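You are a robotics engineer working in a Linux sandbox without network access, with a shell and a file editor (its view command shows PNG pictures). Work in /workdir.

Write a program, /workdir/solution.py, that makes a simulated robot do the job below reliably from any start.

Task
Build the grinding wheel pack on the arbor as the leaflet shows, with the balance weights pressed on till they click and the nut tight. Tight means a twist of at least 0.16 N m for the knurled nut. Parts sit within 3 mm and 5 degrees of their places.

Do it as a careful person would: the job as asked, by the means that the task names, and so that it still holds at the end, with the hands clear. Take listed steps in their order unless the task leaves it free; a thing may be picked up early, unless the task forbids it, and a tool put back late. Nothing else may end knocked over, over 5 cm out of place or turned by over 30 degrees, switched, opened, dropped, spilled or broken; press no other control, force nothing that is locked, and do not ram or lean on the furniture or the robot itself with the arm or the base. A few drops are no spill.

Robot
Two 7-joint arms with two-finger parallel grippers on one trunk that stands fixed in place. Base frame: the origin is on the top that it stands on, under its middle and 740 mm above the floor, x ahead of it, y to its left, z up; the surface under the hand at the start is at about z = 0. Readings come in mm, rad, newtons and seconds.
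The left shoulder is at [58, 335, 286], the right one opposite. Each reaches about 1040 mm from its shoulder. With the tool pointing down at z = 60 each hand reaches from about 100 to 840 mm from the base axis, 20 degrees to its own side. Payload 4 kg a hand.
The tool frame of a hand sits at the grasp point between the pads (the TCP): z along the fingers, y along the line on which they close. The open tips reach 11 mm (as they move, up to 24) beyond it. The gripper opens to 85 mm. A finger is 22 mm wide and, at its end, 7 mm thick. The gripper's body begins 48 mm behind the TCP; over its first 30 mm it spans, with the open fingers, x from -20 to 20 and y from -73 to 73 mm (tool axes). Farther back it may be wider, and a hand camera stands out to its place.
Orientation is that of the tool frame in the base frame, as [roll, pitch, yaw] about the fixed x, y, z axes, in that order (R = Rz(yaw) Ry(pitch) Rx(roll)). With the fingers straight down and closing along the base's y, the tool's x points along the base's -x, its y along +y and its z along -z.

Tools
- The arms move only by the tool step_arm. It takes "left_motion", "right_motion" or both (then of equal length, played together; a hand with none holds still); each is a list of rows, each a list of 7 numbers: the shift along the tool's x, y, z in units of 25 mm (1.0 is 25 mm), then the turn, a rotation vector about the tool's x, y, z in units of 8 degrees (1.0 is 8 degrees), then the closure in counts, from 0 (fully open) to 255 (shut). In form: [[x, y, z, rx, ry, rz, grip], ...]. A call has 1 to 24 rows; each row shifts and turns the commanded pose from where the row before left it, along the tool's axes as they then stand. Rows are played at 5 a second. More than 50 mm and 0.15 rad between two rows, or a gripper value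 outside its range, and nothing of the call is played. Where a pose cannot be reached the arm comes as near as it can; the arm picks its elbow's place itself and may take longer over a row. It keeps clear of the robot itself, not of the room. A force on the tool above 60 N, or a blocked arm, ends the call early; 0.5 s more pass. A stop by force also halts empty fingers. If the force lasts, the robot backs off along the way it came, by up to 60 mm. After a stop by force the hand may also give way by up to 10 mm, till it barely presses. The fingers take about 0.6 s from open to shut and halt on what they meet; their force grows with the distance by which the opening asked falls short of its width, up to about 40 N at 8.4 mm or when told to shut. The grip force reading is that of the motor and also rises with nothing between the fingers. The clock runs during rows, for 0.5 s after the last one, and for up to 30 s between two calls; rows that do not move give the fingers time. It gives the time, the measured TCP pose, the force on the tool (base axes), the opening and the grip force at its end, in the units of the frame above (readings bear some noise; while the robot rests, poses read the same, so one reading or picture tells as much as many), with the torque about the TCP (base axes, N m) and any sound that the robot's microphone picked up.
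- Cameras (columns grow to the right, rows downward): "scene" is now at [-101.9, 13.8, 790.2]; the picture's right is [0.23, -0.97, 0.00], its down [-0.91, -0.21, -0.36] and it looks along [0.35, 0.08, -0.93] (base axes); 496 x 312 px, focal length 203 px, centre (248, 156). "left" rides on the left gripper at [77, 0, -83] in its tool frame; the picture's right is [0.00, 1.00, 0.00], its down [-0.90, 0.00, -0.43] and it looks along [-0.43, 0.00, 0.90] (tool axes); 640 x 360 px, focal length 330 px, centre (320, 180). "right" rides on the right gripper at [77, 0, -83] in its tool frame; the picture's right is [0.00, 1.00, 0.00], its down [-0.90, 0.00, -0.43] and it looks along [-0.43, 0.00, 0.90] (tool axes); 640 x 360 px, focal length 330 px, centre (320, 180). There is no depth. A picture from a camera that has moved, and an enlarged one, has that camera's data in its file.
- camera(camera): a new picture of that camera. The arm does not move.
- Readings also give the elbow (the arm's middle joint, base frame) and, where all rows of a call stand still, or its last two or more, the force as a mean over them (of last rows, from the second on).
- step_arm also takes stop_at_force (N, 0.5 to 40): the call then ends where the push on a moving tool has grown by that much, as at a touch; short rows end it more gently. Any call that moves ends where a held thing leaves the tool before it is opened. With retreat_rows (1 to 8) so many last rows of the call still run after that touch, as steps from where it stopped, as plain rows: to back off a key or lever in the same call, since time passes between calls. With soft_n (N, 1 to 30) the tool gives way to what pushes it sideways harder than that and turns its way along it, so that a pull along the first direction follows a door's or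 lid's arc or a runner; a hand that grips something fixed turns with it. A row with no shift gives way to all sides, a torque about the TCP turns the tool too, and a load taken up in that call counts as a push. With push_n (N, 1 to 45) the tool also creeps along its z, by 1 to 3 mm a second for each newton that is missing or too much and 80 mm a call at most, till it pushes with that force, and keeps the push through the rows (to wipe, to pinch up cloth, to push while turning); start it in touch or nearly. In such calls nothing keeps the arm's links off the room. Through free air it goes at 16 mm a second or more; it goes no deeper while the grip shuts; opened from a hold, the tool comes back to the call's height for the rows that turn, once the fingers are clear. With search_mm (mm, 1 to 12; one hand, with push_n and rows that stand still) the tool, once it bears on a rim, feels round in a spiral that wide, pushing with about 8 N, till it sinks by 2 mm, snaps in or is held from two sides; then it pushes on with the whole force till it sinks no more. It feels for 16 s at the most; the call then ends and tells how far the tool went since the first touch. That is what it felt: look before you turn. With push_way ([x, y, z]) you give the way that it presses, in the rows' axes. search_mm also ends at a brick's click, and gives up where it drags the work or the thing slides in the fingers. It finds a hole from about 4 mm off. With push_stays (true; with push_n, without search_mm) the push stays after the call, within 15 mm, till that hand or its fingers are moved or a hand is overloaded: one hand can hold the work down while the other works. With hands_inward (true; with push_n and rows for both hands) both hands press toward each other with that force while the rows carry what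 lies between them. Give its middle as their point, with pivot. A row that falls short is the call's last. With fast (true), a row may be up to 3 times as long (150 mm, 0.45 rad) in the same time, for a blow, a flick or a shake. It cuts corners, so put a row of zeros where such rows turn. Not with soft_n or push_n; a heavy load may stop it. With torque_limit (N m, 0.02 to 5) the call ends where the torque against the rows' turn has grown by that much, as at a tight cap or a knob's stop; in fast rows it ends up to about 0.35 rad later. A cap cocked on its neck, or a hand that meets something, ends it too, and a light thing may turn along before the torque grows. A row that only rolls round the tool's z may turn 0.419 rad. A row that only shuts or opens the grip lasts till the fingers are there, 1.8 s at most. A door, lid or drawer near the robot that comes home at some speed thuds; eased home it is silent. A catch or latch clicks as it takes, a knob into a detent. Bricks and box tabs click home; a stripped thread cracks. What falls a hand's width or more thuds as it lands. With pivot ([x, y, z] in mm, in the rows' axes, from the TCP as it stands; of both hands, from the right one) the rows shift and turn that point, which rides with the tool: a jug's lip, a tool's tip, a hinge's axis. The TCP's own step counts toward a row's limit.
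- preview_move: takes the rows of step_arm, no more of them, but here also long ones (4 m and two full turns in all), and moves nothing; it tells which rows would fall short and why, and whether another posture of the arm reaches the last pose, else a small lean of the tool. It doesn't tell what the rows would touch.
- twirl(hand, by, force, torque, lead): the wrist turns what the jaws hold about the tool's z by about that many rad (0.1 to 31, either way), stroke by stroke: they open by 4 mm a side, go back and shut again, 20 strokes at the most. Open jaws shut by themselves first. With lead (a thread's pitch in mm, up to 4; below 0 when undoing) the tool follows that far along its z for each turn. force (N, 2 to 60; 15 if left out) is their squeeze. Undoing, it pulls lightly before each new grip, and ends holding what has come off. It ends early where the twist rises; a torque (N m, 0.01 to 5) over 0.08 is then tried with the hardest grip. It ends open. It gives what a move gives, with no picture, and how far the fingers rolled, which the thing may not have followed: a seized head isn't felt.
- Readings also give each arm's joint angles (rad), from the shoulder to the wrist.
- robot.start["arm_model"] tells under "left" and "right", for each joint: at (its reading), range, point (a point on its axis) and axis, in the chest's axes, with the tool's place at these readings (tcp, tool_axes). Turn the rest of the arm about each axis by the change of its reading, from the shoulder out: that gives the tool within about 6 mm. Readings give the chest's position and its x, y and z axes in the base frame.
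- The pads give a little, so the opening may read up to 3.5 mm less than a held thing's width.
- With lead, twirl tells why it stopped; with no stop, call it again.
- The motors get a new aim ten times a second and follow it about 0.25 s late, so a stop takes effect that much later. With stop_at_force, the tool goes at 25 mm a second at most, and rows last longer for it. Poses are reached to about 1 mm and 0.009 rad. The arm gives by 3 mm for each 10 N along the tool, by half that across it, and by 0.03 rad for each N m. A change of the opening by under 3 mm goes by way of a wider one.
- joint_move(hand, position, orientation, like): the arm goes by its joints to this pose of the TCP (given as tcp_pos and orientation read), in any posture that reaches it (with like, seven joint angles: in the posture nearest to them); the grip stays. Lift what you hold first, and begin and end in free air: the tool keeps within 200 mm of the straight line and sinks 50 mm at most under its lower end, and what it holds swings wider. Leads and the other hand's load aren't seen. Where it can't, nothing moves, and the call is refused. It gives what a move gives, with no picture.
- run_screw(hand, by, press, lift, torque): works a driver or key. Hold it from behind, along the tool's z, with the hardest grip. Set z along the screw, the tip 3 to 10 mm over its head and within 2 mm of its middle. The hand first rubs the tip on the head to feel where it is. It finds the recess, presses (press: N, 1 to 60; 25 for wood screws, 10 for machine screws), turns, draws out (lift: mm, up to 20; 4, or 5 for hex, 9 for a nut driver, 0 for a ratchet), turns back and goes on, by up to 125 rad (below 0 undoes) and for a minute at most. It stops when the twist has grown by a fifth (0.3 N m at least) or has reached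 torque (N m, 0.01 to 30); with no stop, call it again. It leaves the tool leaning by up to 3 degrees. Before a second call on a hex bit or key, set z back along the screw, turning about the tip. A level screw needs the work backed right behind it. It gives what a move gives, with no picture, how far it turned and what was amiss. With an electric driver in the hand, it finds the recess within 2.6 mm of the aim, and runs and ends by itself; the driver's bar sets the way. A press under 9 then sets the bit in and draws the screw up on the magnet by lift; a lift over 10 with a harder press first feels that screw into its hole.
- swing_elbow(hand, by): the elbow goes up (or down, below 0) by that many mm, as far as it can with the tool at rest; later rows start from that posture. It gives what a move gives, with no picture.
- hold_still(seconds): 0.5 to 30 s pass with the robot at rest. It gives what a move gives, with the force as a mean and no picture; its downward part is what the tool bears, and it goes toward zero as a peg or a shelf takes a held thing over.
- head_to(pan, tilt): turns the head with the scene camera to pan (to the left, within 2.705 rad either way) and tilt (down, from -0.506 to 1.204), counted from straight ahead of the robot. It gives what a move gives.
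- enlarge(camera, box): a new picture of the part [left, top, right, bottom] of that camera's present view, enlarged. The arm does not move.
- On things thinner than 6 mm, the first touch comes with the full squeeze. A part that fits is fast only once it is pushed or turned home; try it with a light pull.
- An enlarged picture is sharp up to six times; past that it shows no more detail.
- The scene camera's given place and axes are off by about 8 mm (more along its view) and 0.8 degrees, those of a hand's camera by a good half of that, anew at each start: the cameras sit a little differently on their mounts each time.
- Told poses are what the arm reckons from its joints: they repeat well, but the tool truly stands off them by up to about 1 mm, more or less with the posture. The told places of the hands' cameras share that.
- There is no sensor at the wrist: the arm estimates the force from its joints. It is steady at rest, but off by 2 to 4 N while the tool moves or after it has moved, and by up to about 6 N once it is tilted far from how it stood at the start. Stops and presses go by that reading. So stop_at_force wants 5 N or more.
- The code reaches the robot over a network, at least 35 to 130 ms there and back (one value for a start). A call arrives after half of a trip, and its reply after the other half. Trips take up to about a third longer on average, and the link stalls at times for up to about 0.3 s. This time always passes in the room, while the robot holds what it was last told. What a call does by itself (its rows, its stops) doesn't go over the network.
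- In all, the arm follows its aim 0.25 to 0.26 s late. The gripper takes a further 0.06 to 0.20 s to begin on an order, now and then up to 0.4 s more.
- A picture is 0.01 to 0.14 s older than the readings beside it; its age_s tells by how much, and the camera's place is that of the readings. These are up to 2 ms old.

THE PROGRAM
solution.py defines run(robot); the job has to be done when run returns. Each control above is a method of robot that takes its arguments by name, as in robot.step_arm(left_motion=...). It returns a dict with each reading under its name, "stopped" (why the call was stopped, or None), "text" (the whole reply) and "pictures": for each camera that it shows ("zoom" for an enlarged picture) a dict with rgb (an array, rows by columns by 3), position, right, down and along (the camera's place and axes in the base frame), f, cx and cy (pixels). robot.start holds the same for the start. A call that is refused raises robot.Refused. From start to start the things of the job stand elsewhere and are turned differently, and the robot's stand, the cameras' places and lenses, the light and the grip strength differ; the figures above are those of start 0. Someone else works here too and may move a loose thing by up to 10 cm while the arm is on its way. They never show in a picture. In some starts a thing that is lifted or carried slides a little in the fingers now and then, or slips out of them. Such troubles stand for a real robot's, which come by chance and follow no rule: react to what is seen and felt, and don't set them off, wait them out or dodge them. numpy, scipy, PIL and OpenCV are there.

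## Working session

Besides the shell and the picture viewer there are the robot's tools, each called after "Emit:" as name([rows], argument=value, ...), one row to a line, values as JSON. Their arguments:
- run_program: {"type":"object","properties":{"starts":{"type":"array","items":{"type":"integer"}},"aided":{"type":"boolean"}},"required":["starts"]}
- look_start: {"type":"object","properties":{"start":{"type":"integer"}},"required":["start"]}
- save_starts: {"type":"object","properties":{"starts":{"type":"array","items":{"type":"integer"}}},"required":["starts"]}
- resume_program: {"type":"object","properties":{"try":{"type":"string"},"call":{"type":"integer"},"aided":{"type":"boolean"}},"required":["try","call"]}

Start 0 reads:
time_s: 0.0
left_tcp_pos: [478.5, 257.3, 301.4]
left_orientation: [3.142, -0.002, -3.14]
left_contact_force: [0.0, 0.0, 0.0]
left_wrist_torque: [0.0, 0.0, 0.0]
left_finger_gap: 85.2
left_grasp_force: 0.0
left_joint angles: [-0.332, 0.377, -0.721, 1.511, 0.251, 1.351, 2.73]
left_elbow: [200.0, 385.9, 679.1]
right_tcp_pos: [443.3, -123.5, 319.7]
right_orientation: [-3.14, 0.0, 3.14]
right_contact_force: [0.0, 0.0, 0.0]
right_wrist_torque: [0.0, 0.0, 0.0]
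right_finger_gap: 85.2
right_grasp_force: 0.1
right_joint angles: [0.04, 0.38, -0.668, 1.433, 0.236, 1.412, 2.428]
right_elbow: [211.9, -330.9, 678.1]
chest position: [-0.1, 0.1, 285.9]
chest axes: [[1.0, 0.0, 0.0], [0.0, 1.0, 0.0], [0.0, 0.0, 1.0]]
head pan, tilt: [0.232, 1.201]
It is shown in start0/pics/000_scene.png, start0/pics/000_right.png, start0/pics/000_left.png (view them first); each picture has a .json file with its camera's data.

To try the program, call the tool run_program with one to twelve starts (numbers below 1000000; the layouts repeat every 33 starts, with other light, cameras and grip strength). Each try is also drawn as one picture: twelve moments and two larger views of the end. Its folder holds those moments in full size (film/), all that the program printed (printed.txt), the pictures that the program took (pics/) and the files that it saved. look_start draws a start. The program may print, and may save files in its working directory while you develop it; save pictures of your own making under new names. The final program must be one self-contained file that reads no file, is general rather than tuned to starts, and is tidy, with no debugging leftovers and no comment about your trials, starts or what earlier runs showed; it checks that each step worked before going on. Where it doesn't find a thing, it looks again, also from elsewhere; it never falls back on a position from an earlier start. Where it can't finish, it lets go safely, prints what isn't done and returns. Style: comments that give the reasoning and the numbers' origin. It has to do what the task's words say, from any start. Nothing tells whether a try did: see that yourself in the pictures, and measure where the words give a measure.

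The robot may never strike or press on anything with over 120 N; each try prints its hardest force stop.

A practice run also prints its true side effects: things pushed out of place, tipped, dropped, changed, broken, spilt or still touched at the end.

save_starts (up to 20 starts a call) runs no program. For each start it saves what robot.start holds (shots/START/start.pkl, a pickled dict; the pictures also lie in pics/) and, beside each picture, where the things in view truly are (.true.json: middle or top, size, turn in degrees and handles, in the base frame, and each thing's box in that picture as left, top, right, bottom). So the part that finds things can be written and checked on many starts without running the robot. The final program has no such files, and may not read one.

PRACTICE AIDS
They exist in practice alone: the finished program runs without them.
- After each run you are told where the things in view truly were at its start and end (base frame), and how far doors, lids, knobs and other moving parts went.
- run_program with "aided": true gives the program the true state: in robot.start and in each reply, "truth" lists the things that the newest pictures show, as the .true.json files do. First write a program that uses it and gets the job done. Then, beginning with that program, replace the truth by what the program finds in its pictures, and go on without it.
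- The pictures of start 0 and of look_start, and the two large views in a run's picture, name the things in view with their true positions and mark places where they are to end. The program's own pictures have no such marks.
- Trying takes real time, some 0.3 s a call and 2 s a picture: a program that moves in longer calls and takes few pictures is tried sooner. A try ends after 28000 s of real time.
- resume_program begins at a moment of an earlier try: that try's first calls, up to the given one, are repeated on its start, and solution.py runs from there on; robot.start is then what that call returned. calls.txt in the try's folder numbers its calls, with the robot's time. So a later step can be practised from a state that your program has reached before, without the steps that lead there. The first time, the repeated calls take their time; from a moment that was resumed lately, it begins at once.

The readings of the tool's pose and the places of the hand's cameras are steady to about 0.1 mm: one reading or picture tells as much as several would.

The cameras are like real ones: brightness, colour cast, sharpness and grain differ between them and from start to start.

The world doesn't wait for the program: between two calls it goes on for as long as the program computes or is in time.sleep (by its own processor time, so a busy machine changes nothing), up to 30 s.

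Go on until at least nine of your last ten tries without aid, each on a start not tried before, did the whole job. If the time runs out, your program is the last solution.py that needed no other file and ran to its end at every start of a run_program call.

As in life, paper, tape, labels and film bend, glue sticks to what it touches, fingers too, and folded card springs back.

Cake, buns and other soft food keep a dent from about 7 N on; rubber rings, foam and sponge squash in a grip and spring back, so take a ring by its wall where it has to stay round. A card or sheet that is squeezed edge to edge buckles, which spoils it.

```bash
cd /workdir; ls -laR . | head -50; cat start0/pics/*.json; nproc; free -g; python3 -c "import cv2, scipy, numpy; print(cv2.__version__, scipy.__version__, numpy.__version__)"
```

```text
.:
total 16
drwxr-xr-x  4 agent agent 4096 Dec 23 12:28 .
drwxr-xr-x 22 root  root  4096 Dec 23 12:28 ..
drwxr-xr-x  2 agent agent 4096 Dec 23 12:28 pics
drwxr-xr-x  3 agent agent 4096 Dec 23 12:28 start0

./pics:
total 8
drwxr-xr-x 2 agent agent 4096 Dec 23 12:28 .
drwxr-xr-x 4 agent agent 4096 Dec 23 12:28 ..

./start0:
total 12
drwxr-xr-x 3 agent agent 4096 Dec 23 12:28 .
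drwxr-xr-x 4 agent agent 4096 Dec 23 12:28 ..
drwxr-xr-x 2 agent agent 4096 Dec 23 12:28 pics

./start0/pics:
total 832
drwxr-xr-x 2 agent agent   4096 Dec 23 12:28 .
drwxr-xr-x 3 agent agent   4096 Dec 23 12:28 ..
-rw-r--r-- 1 agent agent    192 Jan  1  1970 000_left.json
-rw-r--r-- 1 agent agent 275532 Jan  1  1970 000_left.png
-rw-r--r-- 1 agent agent    194 Jan  1  1970 000_right.json
-rw-r--r-- 1 agent agent 301496 Jan  1  1970 000_right.png
-rw-r--r-- 1 agent agent    194 Jan  1  1970 000_scene.json
-rw-r--r-- 1 agent agent 246317 Jan  1  1970 000_scene.png
{"position": [402.0, 257.0, 385.8], "right": [-0.0011, 1.0, 0.0005], "down": [0.9036, 0.0008, 0.4285], "along": [0.4285, 0.0009, -0.9036], "f": 329.9, "cx": 320.0, "cy": 180.0, "age_s": 0.047}{"position": [367.2, -123.6, 403.5], "right": [0.002, 1.0, -0.0012], "down": [0.9027, -0.0012, 0.4303], "along": [0.4303, -0.0019, -0.9027], "f": 329.9, "cx": 320.0, "cy": 180.0, "age_s": 0.048}{"position": [-101.9, 13.8, 790.2], "right": [0.2306, -0.9731, 0.0], "down": [-0.9069, -0.2149, -0.3624], "along": [0.3526, 0.0835, -0.932], "f": 203.4, "cx": 248.0, "cy": 156.0, "age_s": 0.042}2
               total        used        free      shared  buff/cache   available
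Mem:               3           0           3           0           0           3
Swap:              0           0           0
4.12.0 1.16.1 2.3.5
```

View /workdir/start0/pics/000_scene.png

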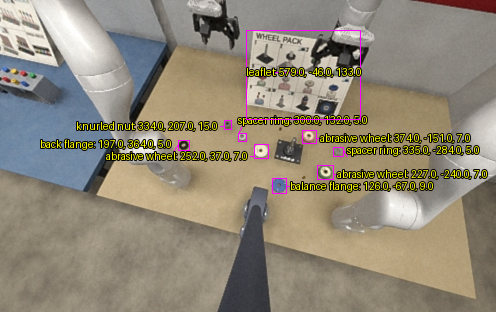

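View /workdir/start0/pics/000_right.png

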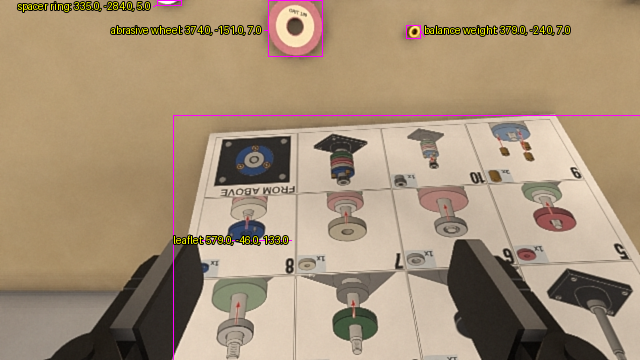

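View /workdir/start0/pics/000_left.png

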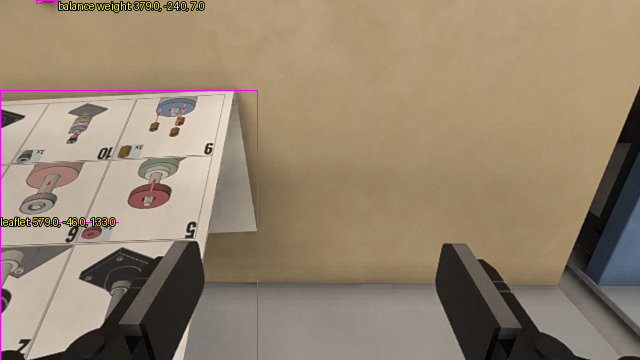

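Emit:
save_starts(starts=[0,1,2,3,4,5,6,7,8,9,10,11,12,13,14,15,16,17,18,19])

```text
shots/0: start.pkl, pics/000_scene.true.json, pics/000_right.true.json, pics/000_left.true.json
shots/1: start.pkl, pics/000_scene.true.json, pics/000_right.true.json, pics/000_left.true.json
shots/2: start.pkl, pics/000_scene.true.json, pics/000_right.true.json, pics/000_left.true.json
shots/3: start.pkl, pics/000_scene.true.json, pics/000_right.true.json, pics/000_left.true.json
shots/4: start.pkl, pics/000_scene.true.json, pics/000_right.true.json, pics/000_left.true.json
shots/5: start.pkl, pics/000_scene.true.json, pics/000_right.true.json, pics/000_left.true.json
shots/6: start.pkl, pics/000_scene.true.json, pics/000_right.true.json, pics/000_left.true.json
shots/7: start.pkl, pics/000_scene.true.json, pics/000_right.true.json, pics/000_left.true.json
shots/8: start.pkl, pics/000_scene.true.json, pics/000_right.true.json, pics/000_left.true.json
shots/9: start.pkl, pics/000_scene.true.json, pics/000_right.true.json, pics/000_left.true.json
shots/10: start.pkl, pics/000_scene.true.json, pics/000_right.true.json, pics/000_left.true.json
shots/11: start.pkl, pics/000_scene.true.json, pics/000_right.true.json, pics/000_left.true.json
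shots/12: start.pkl, pics/000_scene.true.json, pics/000_right.true.json, pics/000_left.true.json
shots/13: start.pkl, pics/000_scene.true.json, pics/000_right.true.json, pics/000_left.true.json
shots/14: start.pkl, pics/000_scene.true.json, pics/000_right.true.json, pics/000_left.true.json
shots/15: start.pkl, pics/000_scene.true.json, pics/000_right.true.json, pics/000_left.true.json
shots/16: start.pkl, pics/000_scene.true.json, pics/000_right.true.json, pics/000_left.true.json
shots/17: start.pkl, pics/000_scene.true.json, pics/000_right.true.json, pics/000_left.true.json
shots/18: start.pkl, pics/000_scene.true.json, pics/000_right.true.json, pics/000_left.true.json
shots/19: start.pkl, pics/000_scene.true.json, pics/000_right.true.json, pics/000_left.true.json
```

Emit:
save_starts(starts=[20,21,22,23,24,25,26,27,28,29,30,31,32])

```text
shots/20: start.pkl, pics/000_scene.true.json, pics/000_right.true.json, pics/000_left.true.json
shots/21: start.pkl, pics/000_scene.true.json, pics/000_right.true.json, pics/000_left.true.json
shots/22: start.pkl, pics/000_scene.true.json, pics/000_right.true.json, pics/000_left.true.json
shots/23: start.pkl, pics/000_scene.true.json, pics/000_right.true.json, pics/000_left.true.json
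shots/24: start.pkl, pics/000_scene.true.json, pics/000_right.true.json, pics/000_left.true.json
shots/25: start.pkl, pics/000_scene.true.json, pics/000_right.true.json, pics/000_left.true.json
shots/26: start.pkl, pics/000_scene.true.json, pics/000_right.true.json, pics/000_left.true.json
shots/27: start.pkl, pics/000_scene.true.json, pics/000_right.true.json, pics/000_left.true.json
shots/28: start.pkl, pics/000_scene.true.json, pics/000_right.true.json, pics/000_left.true.json
shots/29: start.pkl, pics/000_scene.true.json, pics/000_right.true.json, pics/000_left.true.json
shots/30: start.pkl, pics/000_scene.true.json, pics/000_right.true.json, pics/000_left.true.json
shots/31: start.pkl, pics/000_scene.true.json, pics/000_right.true.json, pics/000_left.true.json
shots/32: start.pkl, pics/000_scene.true.json, pics/000_right.true.json, pics/000_left.true.json
```

```bash
cd /workdir; ls shots/0/pics; cat shots/0/pics/000_scene.true.json; echo; cat shots/0/pics/000_right.true.json; python3 -c "
import pickle
s=pickle.load(open('shots/0/start.pkl','rb'))
for k,v in s.items():
    if k=='pictures':
        for c,p in v.items(): print(c,{a:(b if a!='rgb' else b.shape) for a,b in p.items()})
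    else: print(k,':',v)
"
```

```text
000_left.json
000_left.png
000_left.true.json
000_right.json
000_right.png
000_right.true.json
000_scene.json
000_scene.png
000_scene.true.json
{"time_s": 0.0, "things": [{"name": "back flange", "centre": [197.0, 364.0, 5.0], "size": [44.0, 44.0, 9.0], "yaw": -98.0, "tilt": 0, "foot_top_z": [0.0, 9.0], "box": [178, 140, 189, 150]}, {"name": "abrasive wheel", "centre": [227.0, -240.0, 7.0], "size": [58.0, 58.0, 13.0], "yaw": -45.0, "tilt": 0, "foot_top_z": [0.0, 13.0], "box": [317, 165, 333, 179]}, {"name": "spacer ring", "centre": [300.0, 132.0, 5.0], "size": [36.0, 36.0, 9.0], "yaw": 167.0, "tilt": 0, "foot_top_z": [0.0, 9.0], "box": [238, 133, 246, 141]}, {"name": "abrasive wheel", "centre": [374.0, -151.0, 7.0], "size": [58.0, 58.0, 13.0], "yaw": 75.0, "tilt": 0, "foot_top_z": [0.0, 13.0], "box": [302, 130, 316, 143]}, {"name": "spacer ring", "centre": [335.0, -284.0, 5.0], "size": [36.0, 36.0, 9.0], "yaw": -167.0, "tilt": 0, "foot_top_z": [0.0, 9.0], "box": [333, 147, 343, 156]}, {"name": "abrasive wheel", "centre": [252.0, 37.0, 7.0], "size": [58.0, 58.0, 13.0], "yaw": 21.0, "tilt": 0, "foot_top_z": [0.0, 13.0], "box": [254, 144, 268, 158]}, {"name": "balance flange", "centre": [126.0, -67.0, 9.0], "size": [58.0, 58.0, 18.0], "yaw": 22.0, "tilt": 0, "foot_top_z": [0.0, 18.0], "box": [272, 178, 286, 193]}, {"name": "balance weight", "centre": [379.0, -24.0, 7.0], "size": [12.0, 12.0, 14.0], "yaw": 85.0, "tilt": 0, "foot_top_z": [0.0, 14.0]}, {"name": "knurled nut", "centre": [334.0, 207.0, 15.0], "size": [32.0, 32.0, 30.0], "yaw": -123.0, "tilt": 0, "foot_top_z": [0.0, 30.0], "box": [224, 120, 231, 129]}, {"name": "leaflet", "centre": [579.0, -46.0, 133.0], "size": [420.0, 193.0, 265.0], "yaw": -87.0, "tilt": 0, "foot_top_z": [0.0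, 265.0], "box": [246, 30, 360, 119]}]}
{"time_s": 0.0, "things": [{"name": "back flange", "centre": [197.0, 364.0, 5.0], "size": [44.0, 44.0, 9.0], "yaw": -98.0, "tilt": 0, "foot_top_z": [0.0, 9.0]}, {"name": "abrasive wheel", "centre": [227.0, -240.0, 7.0], "size": [58.0, 58.0, 13.0], "yaw": -45.0, "tilt": 0, "foot_top_z": [0.0, 13.0]}, {"name": "spacer ring", "centre": [300.0, 132.0, 5.0], "size": [36.0, 36.0, 9.0], "yaw": 167.0, "tilt": 0, "foot_top_z": [0.0, 9.0]}, {"name": "abrasive wheel", "centre": [374.0, -151.0, 7.0], "size": [58.0, 58.0, 13.0], "yaw": 75.0, "tilt": 0, "foot_top_z": [0.0, 13.0], "box": [268, 0, 322, 56]}, {"name": "spacer ring", "centre": [335.0, -284.0, 5.0], "size": [36.0, 36.0, 9.0], "yaw": -167.0, "tilt": 0, "foot_top_z": [0.0, 9.0], "box": [157, 0, 181, 5]}, {"name": "abrasive wheel", "centre": [252.0, 37.0, 7.0], "size": [58.0, 58.0, 13.0], "yaw": 21.0, "tilt": 0, "foot_top_z": [0.0, 13.0]}, {"name": "balance flange", "centre": [126.0, -67.0, 9.0], "size": [58.0, 58.0, 18.0], "yaw": 22.0, "tilt": 0, "foot_top_z": [0.0, 18.0]}, {"name": "balance weight", "centre": [379.0, -24.0, 7.0], "size": [12.0, 12.0, 14.0], "yaw": 85.0, "tilt": 0, "foot_top_z": [0.0, 14.0], "box": [406, 25, 420, 38]}, {"name": "knurled nut", "centre": [334.0, 207.0, 15.0], "size": [32.0, 32.0, 30.0], "yaw": -123.0, "tilt": 0, "foot_top_z": [0.0, 30.0]}, {"name": "leaflet", "centre": [579.0, -46.0, 133.0], "size": [420.0, 193.0, 265.0], "yaw": -87.0, "tilt": 0, "foot_top_z": [0.0, 265.0], "box": [173, 115, 640, 360]}]}stopped : None
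text : time_s: 0.0
left_tcp_pos: [478.5, 257.3, 301.4]
left_orientation: [3.142, -0.002, -3.14]
left_contact_force: [0.0, 0.0, 0.0]
left_wrist_torque: [0.0, 0.0, 0.0]
left_finger_gap: 85.2
left_grasp_force: 0.0
left_joint angles: [-0.332, 0.377, -0.721, 1.511, 0.251, 1.351, 2.73]
left_elbow: [200.0, 385.9, 679.1]
right_tcp_pos: [443.3, -123.5, 319.7]
right_orientation: [-3.14, 0.0, 3.14]
right_contact_force: [0.0, 0.0, 0.0]
right_wrist_torque: [0.0, 0.0, 0.0]
right_finger_gap: 85.2
right_grasp_force: 0.1
right_joint angles: [0.04, 0.38, -0.668, 1.433, 0.236, 1.412, 2.428]
right_elbow: [211.9, -330.9, 678.1]
chest position: [-0.1, 0.1, 285.9]
chest axes: [[1.0, 0.0, 0.0], [0.0, 1.0, 0.0], [0.0, 0.0, 1.0]]
head pan, tilt: [0.232, 1.201]
time_s : 0.0
left_tcp_pos : [478.5, 257.3, 301.4]
left_orientation : [3.142, -0.002, -3.14]
left_contact_force : [0.0, 0.0, 0.0]
left_wrist_torque : [0.0, 0.0, 0.0]
left_finger_gap : 85.2
left_grasp_force : 0.0
left_joint angles : [-0.332, 0.377, -0.721, 1.511, 0.251, 1.351, 2.73]
left_elbow : [200.0, 385.9, 679.1]
right_tcp_pos : [443.3, -123.5, 319.7]
right_orientation : [-3.14, 0.0, 3.14]
right_contact_force : [0.0, 0.0, 0.0]
right_wrist_torque : [0.0, 0.0, 0.0]
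right_finger_gap : 85.2
right_grasp_force : 0.1
right_joint angles : [0.04, 0.38, -0.668, 1.433, 0.236, 1.412, 2.428]
right_elbow : [211.9, -330.9, 678.1]
chest position : [-0.1, 0.1, 285.9]
chest axes : [[1.0, 0.0, 0.0], [0.0, 1.0, 0.0], [0.0, 0.0, 1.0]]
head pan, tilt : [0.232, 1.201]
scene {'position': array([-101.9,   13.8,  790.2]), 'right': array([ 0.2306, -0.9731,  0.    ]), 'down': array([-0.9069, -0.2149, -0.3624]), 'along': array([ 0.3526,  0.0835, -0.932 ]), 'f': 203.4, 'cx': 248.0, 'cy': 156.0, 'age_s': 0.042, 'rgb': (312, 496, 3)}
right {'position': array([ 367.2, -123.6,  403.5]), 'right': array([ 0.002 ,  1.    , -0.0012]), 'down': array([ 0.9027, -0.0012,  0.4303]), 'along': array([ 0.4303, -0.0019, -0.9027]), 'f': 329.9, 'cx': 320.0, 'cy': 180.0, 'age_s': 0.048, 'rgb': (360, 640, 3)}
left {'position': array([402. , 257. , 385.8]), 'right': array([-1.1e-03,  1.0e+00,  5.0e-04]), 'down': array([9.036e-01, 8.000e-04, 4.285e-01]), 'along': array([ 4.285e-01,  9.000e-04, -9.036e-01]), 'f': 329.9, 'cx': 320.0, 'cy': 180.0, 'age_s': 0.047, 'rgb': (360, 640, 3)}
arm_model : {'left': {'at': [-0.33109, 0.37629, -0.72065, 1.51146, 0.25045, 1.35054, 2.73004], 'range': [[-3.05433, 3.05433], [-2.19911, 2.19911], [-3.05433, 3.05433], [0.03491, 2.53073], [-3.05433, 3.05433], [-2.04204, 2.04204], [-3.05433, 3.05433]], 'point': [[60.0, 330.0, -128.3], [58.3, 335.1, 0.0], [129.3, 366.2, 195.7], [200.2, 385.6, 392.9], [384.5, 298.7, 348.5], [479.2, 257.3, 325.2], [478.8, 257.2, 157.7]], 'axis': [[0.0, 0.0, -1.0], [-0.3251, 0.9457, 0.0], [0.3474, 0.1195, 0.9301], [0.3361, 0.9101, -0.2424], [0.8945, -0.389, -0.2204], [0.3987, 0.9171, -0.0007], [-0.0021, 0.0002, -1.0]], 'slides': [False, False, False, False, False, False, False], 'tcp': [478.5, 257.2, 15.7], 'tool_axes': [[-1.0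, -0.0015, 0.0021], [-0.0015, 1.0, 0.0002], [-0.0021, 0.0002, -1.0]]}, 'right': {'at': [0.03979, 0.37978, -0.66933, 1.43239, 0.23614, 1.41145, 2.4281], 'range': [[-3.05433, 3.05433], [-2.19911, 2.19911], [-3.05433, 3.05433], [0.03491, 2.53073], [-3.05433, 3.05433], [-2.04204, 2.04204], [-3.05433, 3.05433]], 'point': [[60.0, -330.0, -128.3], [60.2, -335.4, 0.0], [138.4, -338.6, 195.4], [212.4, -330.7, 392.3], [364.4, -191.5, 360.5], [443.5, -123.0, 343.5], [443.3, -123.1, 176.1]], 'axis': [[0.0, 0.0, 1.0], [-0.0397, 0.9992, 0.0], [-0.3704, -0.0147, -0.9288], [-0.607, 0.7607, 0.23], [-0.7475, -0.6447, 0.1598], [-0.6532, 0.7572, -0.0009], [0.0003, 0.0014, 1.0]], 'slides': [False, False, False, False, False, False, False], 'tcp': [443.3, -123.3, 34.0], 'tool_axes': [[-1.0, 0.0017, 0.0003], [0.0017, 1.0, -0.0014], [-0.0003, -0.0014, -1.0]]}}
```

```bash
cd /workdir; cat > t1.py <<'E'
import json,glob
for s in range(33):
    th=json.load(open(f'shots/{s}/pics/000_scene.true.json'))['things']
    print('== ',s)
    for t in th:
        print('   ',t['name'],t.get('centre',t.get('top')),t['size'],t['yaw'],t['tilt'], {k:v for k,v in t.items() if k not in('name','centre','size','yaw','tilt','foot_top_z','box')} or '')
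E
python3 t1.py | head -230
python3 -c "
from PIL import Image
import numpy as np
for c,n,w,h in (('scene',4,496,312),):
  for k in range(0,33,12):
    im=Image.new('RGB',(w*4,h*3))
    for i in range(12):
        if k+i<33: im.paste(Image.open(f'shots/{k+i}/pics/000_{c}.png'),((i%4)*w,(i//4)*h))
    im.save(f'pics/m_{c}_{k}.png')
"
```

```text
==  0
    back flange [197.0, 364.0, 5.0] [44.0, 44.0, 9.0] -98.0 0 
    abrasive wheel [227.0, -240.0, 7.0] [58.0, 58.0, 13.0] -45.0 0 
    spacer ring [300.0, 132.0, 5.0] [36.0, 36.0, 9.0] 167.0 0 
    abrasive wheel [374.0, -151.0, 7.0] [58.0, 58.0, 13.0] 75.0 0 
    spacer ring [335.0, -284.0, 5.0] [36.0, 36.0, 9.0] -167.0 0 
    abrasive wheel [252.0, 37.0, 7.0] [58.0, 58.0, 13.0] 21.0 0 
    balance flange [126.0, -67.0, 9.0] [58.0, 58.0, 18.0] 22.0 0 
    balance weight [379.0, -24.0, 7.0] [12.0, 12.0, 14.0] 85.0 0 
    knurled nut [334.0, 207.0, 15.0] [32.0, 32.0, 30.0] -123.0 0 
    leaflet [579.0, -46.0, 133.0] [420.0, 193.0, 265.0] -87.0 0 
==  1
    back flange [738.0, 24.0, 5.0] [44.0, 44.0, 9.0] -150.0 0 
    abrasive wheel [512.0, -49.0, 7.0] [58.0, 58.0, 13.0] -48.0 0 
    spacer ring [542.0, 107.0, 5.0] [36.0, 36.0, 9.0] 17.0 0 
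    abrasive wheel [836.0, -62.0, 7.0] [58.0, 58.0, 13.0] 23.0 0 
    spacer ring [409.0, -100.0, 5.0] [36.0, 36.0, 9.0] 103.0 0 
    abrasive wheel [726.0, -70.0, 7.0] [58.0, 58.0, 13.0] 146.0 0 
    balance flange [334.0, -154.0, 9.0] [58.0, 58.0, 18.0] -70.0 0 
    balance weight [485.0, 41.0, 7.0] [12.0, 12.0, 14.0] 156.0 0 
    balance weight [346.0, -77.0, 7.0] [12.0, 12.0, 14.0] 94.0 0 
    balance weight [510.0, -124.0, 7.0] [12.0, 12.0, 14.0] -101.0 0 
    knurled nut [731.0, 113.0, 15.0] [32.0, 32.0, 30.0] -15.0 0 
    leaflet [651.0, -280.0, 133.0] [420.0, 193.0, 265.0] -177.0 0 
==  2
    back flange [360.0, -63.0, 5.0] [44.0, 44.0, 9.0] 118.0 0 
    abrasive wheel [464.0, -198.0, 7.0] [58.0, 58.0, 13.0] -56.0 0 
    spacer ring [326.0, 9.0, 5.0] [36.0, 36.0, 9.0] -97.0 0 
    abrasive wheel [200.0, -191.0, 7.0] [58.0, 58.0, 13.0] -128.0 0 
    spacer ring [475.0, 109.0, 5.0] [36.0, 36.0, 9.0] 104.0 0 
    abrasive wheel [244.0, -60.0, 7.0] [58.0, 58.0, 13.0] 36.0 0 
    balance flange [801.0, -123.0, 9.0] [58.0, 58.0, 18.0] -57.0 0 
    balance weight [399.0, 101.0, 7.0] [12.0, 12.0, 14.0] 157.0 0 
    balance weight [577.0, 35.0, 7.0] [12.0, 12.0, 14.0] 68.0 0 
    balance weight [669.0, 131.0, 7.0] [12.0, 12.0, 14.0] 87.0 0 
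    knurled nut [292.0, -200.0, 15.0] [32.0, 32.0, 30.0] -152.0 0 
    leaflet [485.0, 280.0, 133.0] [420.0, 193.0, 265.0] -3.0 0 
==  3
    back flange [604.0, -166.0, 5.0] [44.0, 44.0, 9.0] 14.0 0 
    abrasive wheel [570.0, 92.0, 7.0] [58.0, 58.0, 13.0] -65.0 0 
    spacer ring [433.0, -202.0, 5.0] [36.0, 36.0, 9.0] -34.0 0 
    abrasive wheel [111.0, 35.0, 7.0] [58.0, 58.0, 13.0] -47.0 0 
    spacer ring [613.0, -248.0, 5.0] [36.0, 36.0, 9.0] 174.0 0 
    abrasive wheel [373.0, 86.0, 7.0] [58.0, 58.0, 13.0] -114.0 0 
    balance flange [681.0, 6.0, 9.0] [58.0, 58.0, 18.0] 116.0 0 
    balance weight [370.0, -62.0, 7.0] [12.0, 12.0, 14.0] 170.0 0 
    balance weight [309.0, -128.0, 7.0] [12.0, 12.0, 14.0] -116.0 0 
    balance weight [635.0, 102.0, 7.0] [12.0, 12.0, 14.0] 120.0 0 
    knurled nut [265.0, -17.0, 15.0] [32.0, 32.0, 30.0] -103.0 0 
    leaflet [536.0, 262.0, 133.0] [420.0, 193.0, 265.0] -4.0 0 
==  4
    back flange [212.0, 35.0, 5.0] [44.0, 44.0, 9.0] -122.0 0 
    abrasive wheel [131.0, -163.0, 7.0] [58.0, 58.0, 13.0] -123.0 0 
    spacer ring [238.0, 139.0, 5.0] [36.0, 36.0, 9.0] -67.0 0 
    abrasive wheel [269.0, 302.0, 7.0] [58.0, 58.0, 13.0] -113.0 0 
    spacer ring [356.0, -182.0, 5.0] [36.0, 36.0, 9.0] -84.0 0 
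    abrasive wheel [382.0, -65.0, 7.0] [58.0, 58.0, 13.0] 172.0 0 
    balance flange [258.0, -321.0, 9.0] [58.0, 58.0, 18.0] 30.0 0 
    balance weight [296.0, 63.0, 7.0] [12.0, 12.0, 14.0] -120.0 0 
    balance weight [380.0, -131.0, 7.0] [12.0, 12.0, 14.0] 154.0 0 
    knurled nut [165.0, 250.0, 15.0] [32.0, 32.0, 30.0] -74.0 0 
    leaflet [539.0, -39.0, 133.0] [420.0, 193.0, 265.0] -93.0 0 
==  5
    back flange [357.0, -186.0, 5.0] [44.0, 44.0, 9.0] -162.0 0 
    abrasive wheel [398.0, -361.0, 7.0] [58.0, 58.0, 13.0] -169.0 0 
    spacer ring [249.0, -138.0, 5.0] [36.0, 36.0, 9.0] -131.0 0 
    abrasive wheel [277.0, 104.0, 7.0] [58.0, 58.0, 13.0] 68.0 0 
    spacer ring [164.0, -374.0, 5.0] [36.0, 36.0, 9.0] 60.0 0 
    abrasive wheel [251.0, -10.0, 7.0] [58.0, 58.0, 13.0] 81.0 0 
    balance flange [392.0, -524.0, 9.0] [58.0, 58.0, 18.0] -8.0 0 
    knurled nut [387.0, -15.0, 15.0] [32.0, 32.0, 30.0] -118.0 0 
    leaflet [572.0, -251.0, 133.0] [420.0, 193.0, 265.0] -87.0 0 
==  6
    back flange [273.0, -64.0, 5.0] [44.0, 44.0, 9.0] -171.0 0 
    abrasive wheel [371.0, -81.0, 7.0] [58.0, 58.0, 13.0] 107.0 0 
    spacer ring [260.0, 10.0, 5.0] [36.0, 36.0, 9.0] 134.0 0 
    abrasive wheel [393.0, 93.0, 7.0] [58.0, 58.0, 13.0] 72.0 0 
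    spacer ring [594.0, 48.0, 5.0] [36.0, 36.0, 9.0] 84.0 0 
    abrasive wheel [136.0, -2.0, 7.0] [58.0, 58.0, 13.0] 84.0 0 
    balance flange [582.0, -134.0, 9.0] [58.0, 58.0, 18.0] 173.0 0 
    balance weight [663.0, -79.0, 7.0] [12.0, 12.0, 14.0] -124.0 0 
    balance weight [503.0, -115.0, 7.0] [12.0, 12.0, 14.0] 6.0 0 
    balance weight [721.0, 94.0, 7.0] [12.0, 12.0, 14.0] -95.0 0 
    knurled nut [280.0, 92.0, 15.0] [32.0, 32.0, 30.0] -72.0 0 
    leaflet [424.0, 273.0, 133.0] [420.0, 193.0, 265.0] 9.0 0 
==  7
    back flange [265.0, -23.0, 5.0] [44.0, 44.0, 9.0] -89.0 0 
    abrasive wheel [844.0, -36.0, 7.0] [58.0, 58.0, 13.0] 91.0 0 
    spacer ring [596.0, -136.0, 5.0] [36.0, 36.0, 9.0] 93.0 0 
    abrasive wheel [243.0, 150.0, 7.0] [58.0, 58.0, 13.0] -66.0 0 
    spacer ring [767.0, 123.0, 5.0] [36.0, 36.0, 9.0] 147.0 0 
    abrasive wheel [434.0, 105.0, 7.0] [58.0, 58.0, 13.0] -65.0 0 
    balance flange [566.0, 125.0, 9.0] [58.0, 58.0, 18.0] 28.0 0 
    balance weight [773.0, -5.0, 7.0] [12.0, 12.0, 14.0] -93.0 0 
    balance weight [770.0, -222.0, 7.0] [12.0, 12.0, 14.0] 37.0 0 
    balance weight [477.0, -50.0, 7.0] [12.0, 12.0, 14.0] 120.0 0 
    knurled nut [409.0, -35.0, 15.0] [32.0, 32.0, 30.0] 80.0 0 
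    leaflet [541.0, 290.0, 133.0] [420.0, 193.0, 265.0] 2.0 0 
==  8
    back flange [288.0, -62.0, 5.0] [44.0, 44.0, 9.0] 119.0 0 
    abrasive wheel [435.0, -114.0, 7.0] [58.0, 58.0, 13.0] -115.0 0 
    spacer ring [273.0, 90.0, 5.0] [36.0, 36.0, 9.0] 156.0 0 
    abrasive wheel [161.0, 19.0, 7.0] [58.0, 58.0, 13.0] -82.0 0 
    spacer ring [705.0, -50.0, 5.0] [36.0, 36.0, 9.0] -180.0 0 
    abrasive wheel [236.0, -203.0, 7.0] [58.0, 58.0, 13.0] 23.0 0 
    balance flange [546.0, -187.0, 9.0] [58.0, 58.0, 18.0] -13.0 0 
    balance weight [568.0, -79.0, 7.0] [12.0, 12.0, 14.0] -113.0 0 
    balance weight [490.0, 90.0, 7.0] [12.0, 12.0, 14.0] -35.0 0 
    balance weight [369.0, -17.0, 7.0] [12.0, 12.0, 14.0] 125.0 0 
    knurled nut [304.0, 22.0, 15.0] [32.0, 32.0, 30.0] 85.0 0 
    leaflet [532.0, 255.0, 133.0] [420.0, 193.0, 265.0] -4.0 0 
==  9
    back flange [134.0, -266.0, 5.0] [44.0, 44.0, 9.0] -174.0 0 
    abrasive wheel [270.0, -18.0, 7.0] [58.0, 58.0, 13.0] -42.0 0 
    spacer ring [183.0, 2.0, 5.0] [36.0, 36.0, 9.0] 25.0 0 
    abrasive wheel [383.0, -102.0, 7.0] [58.0, 58.0, 13.0] -52.0 0 
    spacer ring [178.0, -92.0, 5.0] [36.0, 36.0, 9.0] -178.0 0 
    abrasive wheel [90.0, -62.0, 7.0] [58.0, 58.0, 13.0] -173.0 0 
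    balance flange [409.0, -199.0, 9.0] [58.0, 58.0, 18.0] 177.0 0 
    knurled nut [261.0, 109.0, 15.0] [32.0, 32.0, 30.0] 22.0 0 
    leaflet [572.0, -45.0, 133.0] [420.0, 193.0, 265.0] -88.0 0 
==  10
    back flange [703.0, -39.0, 5.0] [44.0, 44.0, 9.0] -121.0 0 
    abrasive wheel [746.0, -187.0, 7.0] [58.0, 58.0, 13.0] -116.0 0 
    spacer ring [207.0, -32.0, 5.0] [36.0, 36.0, 9.0] -161.0 0 
    abrasive wheel [558.0, -206.0, 7.0] [58.0, 58.0, 13.0] 41.0 0 
    spacer ring [751.0, 56.0, 5.0] [36.0, 36.0, 9.0] 10.0 0 
    abrasive wheel [442.0, -255.0, 7.0] [58.0, 58.0, 13.0] 17.0 0 
    balance flange [955.0, -1.0, 9.0] [58.0, 58.0, 18.0] 90.0 0 
    balance weight [401.0, 80.0, 7.0] [12.0, 12.0, 14.0] -66.0 0 
    balance weight [476.0, 30.0, 7.0] [12.0, 12.0, 14.0] 55.0 0 
    balance weight [493.0, 117.0, 7.0] [12.0, 12.0, 14.0] 106.0 0 
    knurled nut [459.0, -43.0, 15.0] [32.0, 32.0, 30.0] -118.0 0 
    leaflet [566.0, 285.0, 133.0] [420.0, 193.0, 265.0] 11.0 0 
==  11
    back flange [236.0, -119.0, 5.0] [44.0, 44.0, 9.0] -58.0 0 
    abrasive wheel [569.0, -145.0, 7.0] [58.0, 58.0, 13.0] -173.0 0 
    spacer ring [299.0, -39.0, 5.0] [36.0, 36.0, 9.0] 145.0 0 
    abrasive wheel [86.0, -169.0, 7.0] [58.0, 58.0, 13.0] -140.0 0 
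    spacer ring [574.0, 61.0, 5.0] [36.0, 36.0, 9.0] 0.0 0 
    abrasive wheel [437.0, -146.0, 7.0] [58.0, 58.0, 13.0] 132.0 0 
    balance flange [773.0, -136.0, 9.0] [58.0, 58.0, 18.0] -74.0 0 
    balance weight [652.0, 47.0, 7.0] [12.0, 12.0, 14.0] 51.0 0 
    balance weight [508.0, 77.0, 7.0] [12.0, 12.0, 14.0] -135.0 0 
    balance weight [532.0, 122.0, 7.0] [12.0, 12.0, 14.0] -110.0 0 
    knurled nut [359.0, -25.0, 15.0] [32.0, 32.0, 30.0] 3.0 0 
    leaflet [428.0, 290.0, 133.0] [420.0, 193.0, 265.0] 8.0 0 
==  12
    back flange [668.0, -131.0, 5.0] [44.0, 44.0, 9.0] 59.0 0 
    abrasive wheel [800.0, 110.0, 7.0] [58.0, 58.0, 13.0] 91.0 0 
    spacer ring [346.0, 124.0, 5.0] [36.0, 36.0, 9.0] -82.0 0 
    abrasive wheel [354.0, -159.0, 7.0] [58.0, 58.0, 13.0] 164.0 0 
    spacer ring [531.0, -180.0, 5.0] [36.0, 36.0, 9.0] 26.0 0 
    abrasive wheel [434.0, -7.0, 7.0] [58.0, 58.0, 13.0] 129.0 0 
    balance flange [693.0, -235.0, 9.0] [58.0, 58.0, 18.0] 131.0 0 
    balance weight [480.0, -112.0, 7.0] [12.0, 12.0, 14.0] -35.0 0 
    balance weight [708.0, 37.0, 7.0] [12.0, 12.0, 14.0] -33.0 0 
    balance weight [482.0, 120.0, 7.0] [12.0, 12.0, 14.0] 63.0 0 
    knurled nut [588.0, 93.0, 15.0] [32.0, 32.0, 30.0] 53.0 0 
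    leaflet [580.0, 295.0, 133.0] [420.0, 193.0, 265.0] 5.0 0 
==  13
    back flange [382.0, -233.0, 5.0] [44.0, 44.0, 9.0] 173.0 0 
    abrasive wheel [592.0, -12.0, 7.0] [58.0, 58.0, 13.0] 159.0 0 
    spacer ring [442.0, -105.0, 5.0] [36.0, 36.0, 9.0] -180.0 0 
    abrasive wheel [154.0, 103.0, 7.0] [58.0, 58.0, 13.0] 100.0 0 
    spacer ring [667.0, -75.0, 5.0] [36.0, 36.0, 9.0] 14.0 0 
    abrasive wheel [399.0, 58.0, 7.0] [58.0, 58.0, 13.0] 37.0 0 
    balance flange [468.0, -204.0, 9.0] [58.0, 58.0, 18.0] -99.0 0 
    balance weight [741.0, 139.0, 7.0] [12.0, 12.0, 14.0] 27.0 0 
    balance weight [780.0, -89.0, 7.0] [12.0, 12.0, 14.0] -133.0 0 
    balance weight [506.0, 66.0, 7.0] [12.0, 12.0, 14.0] 124.0 0 
    knurled nut [307.0, -27.0, 15.0] [32.0, 32.0, 30.0] 81.0 0 
    leaflet [441.0, 291.0, 133.0] [420.0, 193.0, 265.0] 4.0 0 
==  14
    back flange [135.0, 48.0, 5.0] [44.0, 44.0, 9.0] 117.0 0 
    abrasive wheel [348.0, -148.0, 7.0] [58.0, 58.0, 13.0] -37.0 0 
    spacer ring [170.0, -55.0, 5.0] [36.0, 36.0, 9.0] 14.0 0 
    abrasive wheel [39.0, 124.0, 7.0] [58.0, 58.0, 13.0] -100.0 0 
    spacer ring [141.0, -131.0, 5.0] [36.0, 36.0, 9.0] -141.0 0 
    abrasive wheel [263.0, 144.0, 7.0] [58.0, 58.0, 13.0] 28.0 0 
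    balance flange [177.0, -352.0, 9.0] [58.0, 58.0, 18.0] -55.0 0 
    balance weight [270.0, -300.0, 7.0] [12.0, 12.0, 14.0] -158.0 0 
    knurled nut [305.0, -26.0, 15.0] [32.0, 32.0, 30.0] 124.0 0 
    leaflet [538.0, -259.0, 133.0] [420.0, 193.0, 265.0] -87.0 0 
==  15
    back flange [252.0, -37.0, 5.0] [44.0, 44.0, 9.0] 150.0 0 
    abrasive wheel [739.0, -273.0, 7.0] [58.0, 58.0, 13.0] 79.0 0 
    spacer ring [363.0, 71.0, 5.0] [36.0, 36.0, 9.0] 74.0 0 
    abrasive wheel [618.0, -124.0, 7.0] [58.0, 58.0, 13.0] -46.0 0 
    spacer ring [728.0, 0.0, 5.0] [36.0, 36.0, 9.0] -37.0 0 
    abrasive wheel [565.0, 97.0, 7.0] [58.0, 58.0, 13.0] 74.0 0 
    balance flange [881.0, -54.0, 9.0] [58.0, 58.0, 18.0] -137.0 0 
    balance weight [465.0, -77.0, 7.0] [12.0, 12.0, 14.0] -106.0 0 
    balance weight [451.0, 40.0, 7.0] [12.0, 12.0, 14.0] -117.0 0 
    balance weight [730.0, -92.0, 7.0] [12.0, 12.0, 14.0] 57.0 0 
    knurled nut [451.0, -224.0, 15.0] [32.0, 32.0, 30.0] 77.0 0 
    leaflet [529.0, 255.0, 133.0] [420.0, 193.0, 265.0] 0.0 0 
==  16
    back flange [902.0, 31.0, 5.0] [44.0, 44.0, 9.0] -6.0 0 
    abrasive wheel [650.0, 28.0, 7.0] [58.0, 58.0, 13.0] 110.0 0 
    spacer ring [581.0, 143.0, 5.0] [36.0, 36.0, 9.0] 124.0 0 
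    abrasive wheel [803.0, 64.0, 7.0] [58.0, 58.0, 13.0] 44.0 0 
    spacer ring [398.0, 2.0, 5.0] [36.0, 36.0, 9.0] -127.0 0 
    abrasive wheel [701.0, -81.0, 7.0] [58.0, 58.0, 13.0] 74.0 0 
    balance flange [544.0, -98.0, 9.0] [58.0, 58.0, 18.0] 162.0 0 
    balance weight [348.0, 31.0, 7.0] [12.0, 12.0, 14.0] 122.0 0 
    balance weight [463.0, 96.0, 7.0] [12.0, 12.0, 14.0] 63.0 0 
    balance weight [381.0, 134.0, 7.0] [12.0, 12.0, 14.0] 108.0 0 
    knurled nut [677.0, 168.0, 15.0] [32.0, 32.0, 30.0] 98.0 0 
    leaflet [585.0, -264.0, 133.0] [420.0, 193.0, 265.0] -175.0 0 
==  17
    back flange [351.0, -132.0, 5.0] [44.0, 44.0, 9.0] -142.0 0 
    abrasive wheel [831.0, -76.0, 7.0] [58.0, 58.0, 13.0] 105.0 0 
    spacer ring [391.0, 50.0, 5.0] [36.0, 36.0, 9.0] 169.0 0 
    abrasive wheel [124.0, -95.0, 7.0] [58.0, 58.0, 13.0] 144.0 0 
    spacer ring [734.0, 104.0, 5.0] [36.0, 36.0, 9.0] -108.0 0 
    abrasive wheel [301.0, 63.0, 7.0] [58.0, 58.0, 13.0] -41.0 0 
    balance flange [562.0, -201.0, 9.0] [58.0, 58.0, 18.0] -138.0 0 
    balance weight [743.0, 53.0, 7.0] [12.0, 12.0, 14.0] -94.0 0 
    balance weight [455.0, 80.0, 7.0] [12.0, 12.0, 14.0] -140.0 0 
    balance weight [640.0, 36.0, 7.0] [12.0, 12.0, 14.0] 6.0 0 
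    knurled nut [219.0, -72.0, 15.0] [32.0, 32.0, 30.0] 155.0 0 
    leaflet [457.0, 268.0, 133.0] [420.0, 193.0, 265.0] -10.0 0 
==  18
    back flange [366.0, -12.0, 5.0] [44.0, 44.0, 9.0] 167.0 0 
    abrasive wheel [723.0, 62.0, 7.0] [58.0, 58.0, 13.0] 62.0 0 
    spacer ring [275.0, -138.0, 5.0] [36.0, 36.0, 9.0] 58.0 0 
    abrasive wheel [551.0, 126.0, 7.0] [58.0, 58.0, 13.0] 170.0 0 
    spacer ring [654.0, -206.0, 5.0] [36.0, 36.0, 9.0] 92.0 0 
    abrasive wheel [730.0, -43.0, 7.0] [58.0, 58.0, 13.0] -80.0 0 Traceback (most recent call last):
  File "/workdir/t1.py", line 6, in <module>
    print('   ',t['name'],t.get('centre',t.get('top')),t['size'],t['yaw'],t['tilt'], {k:v for k,v in t.items() if k not in('name','centre','size','yaw','tilt','foot_top_z','box')} or '')
    ~~~~~^^^^^^^^^^^^^^^^^^^^^^^^^^^^^^^^^^^^^^^^^^^^^^^^^^^^^^^^^^^^^^^^^^^^^^^^^^^^^^^^^^^^^^^^^^^^^^^^^^^^^^^^^^^^^^^^^^^^^^^^^^^^^^^^^^^^^^^^^^^^^^^^^^^^^^^^^^^^^^^^^^^^^^^^^^^^^^^^^
BrokenPipeError: [Errno 32] Broken pipe
```

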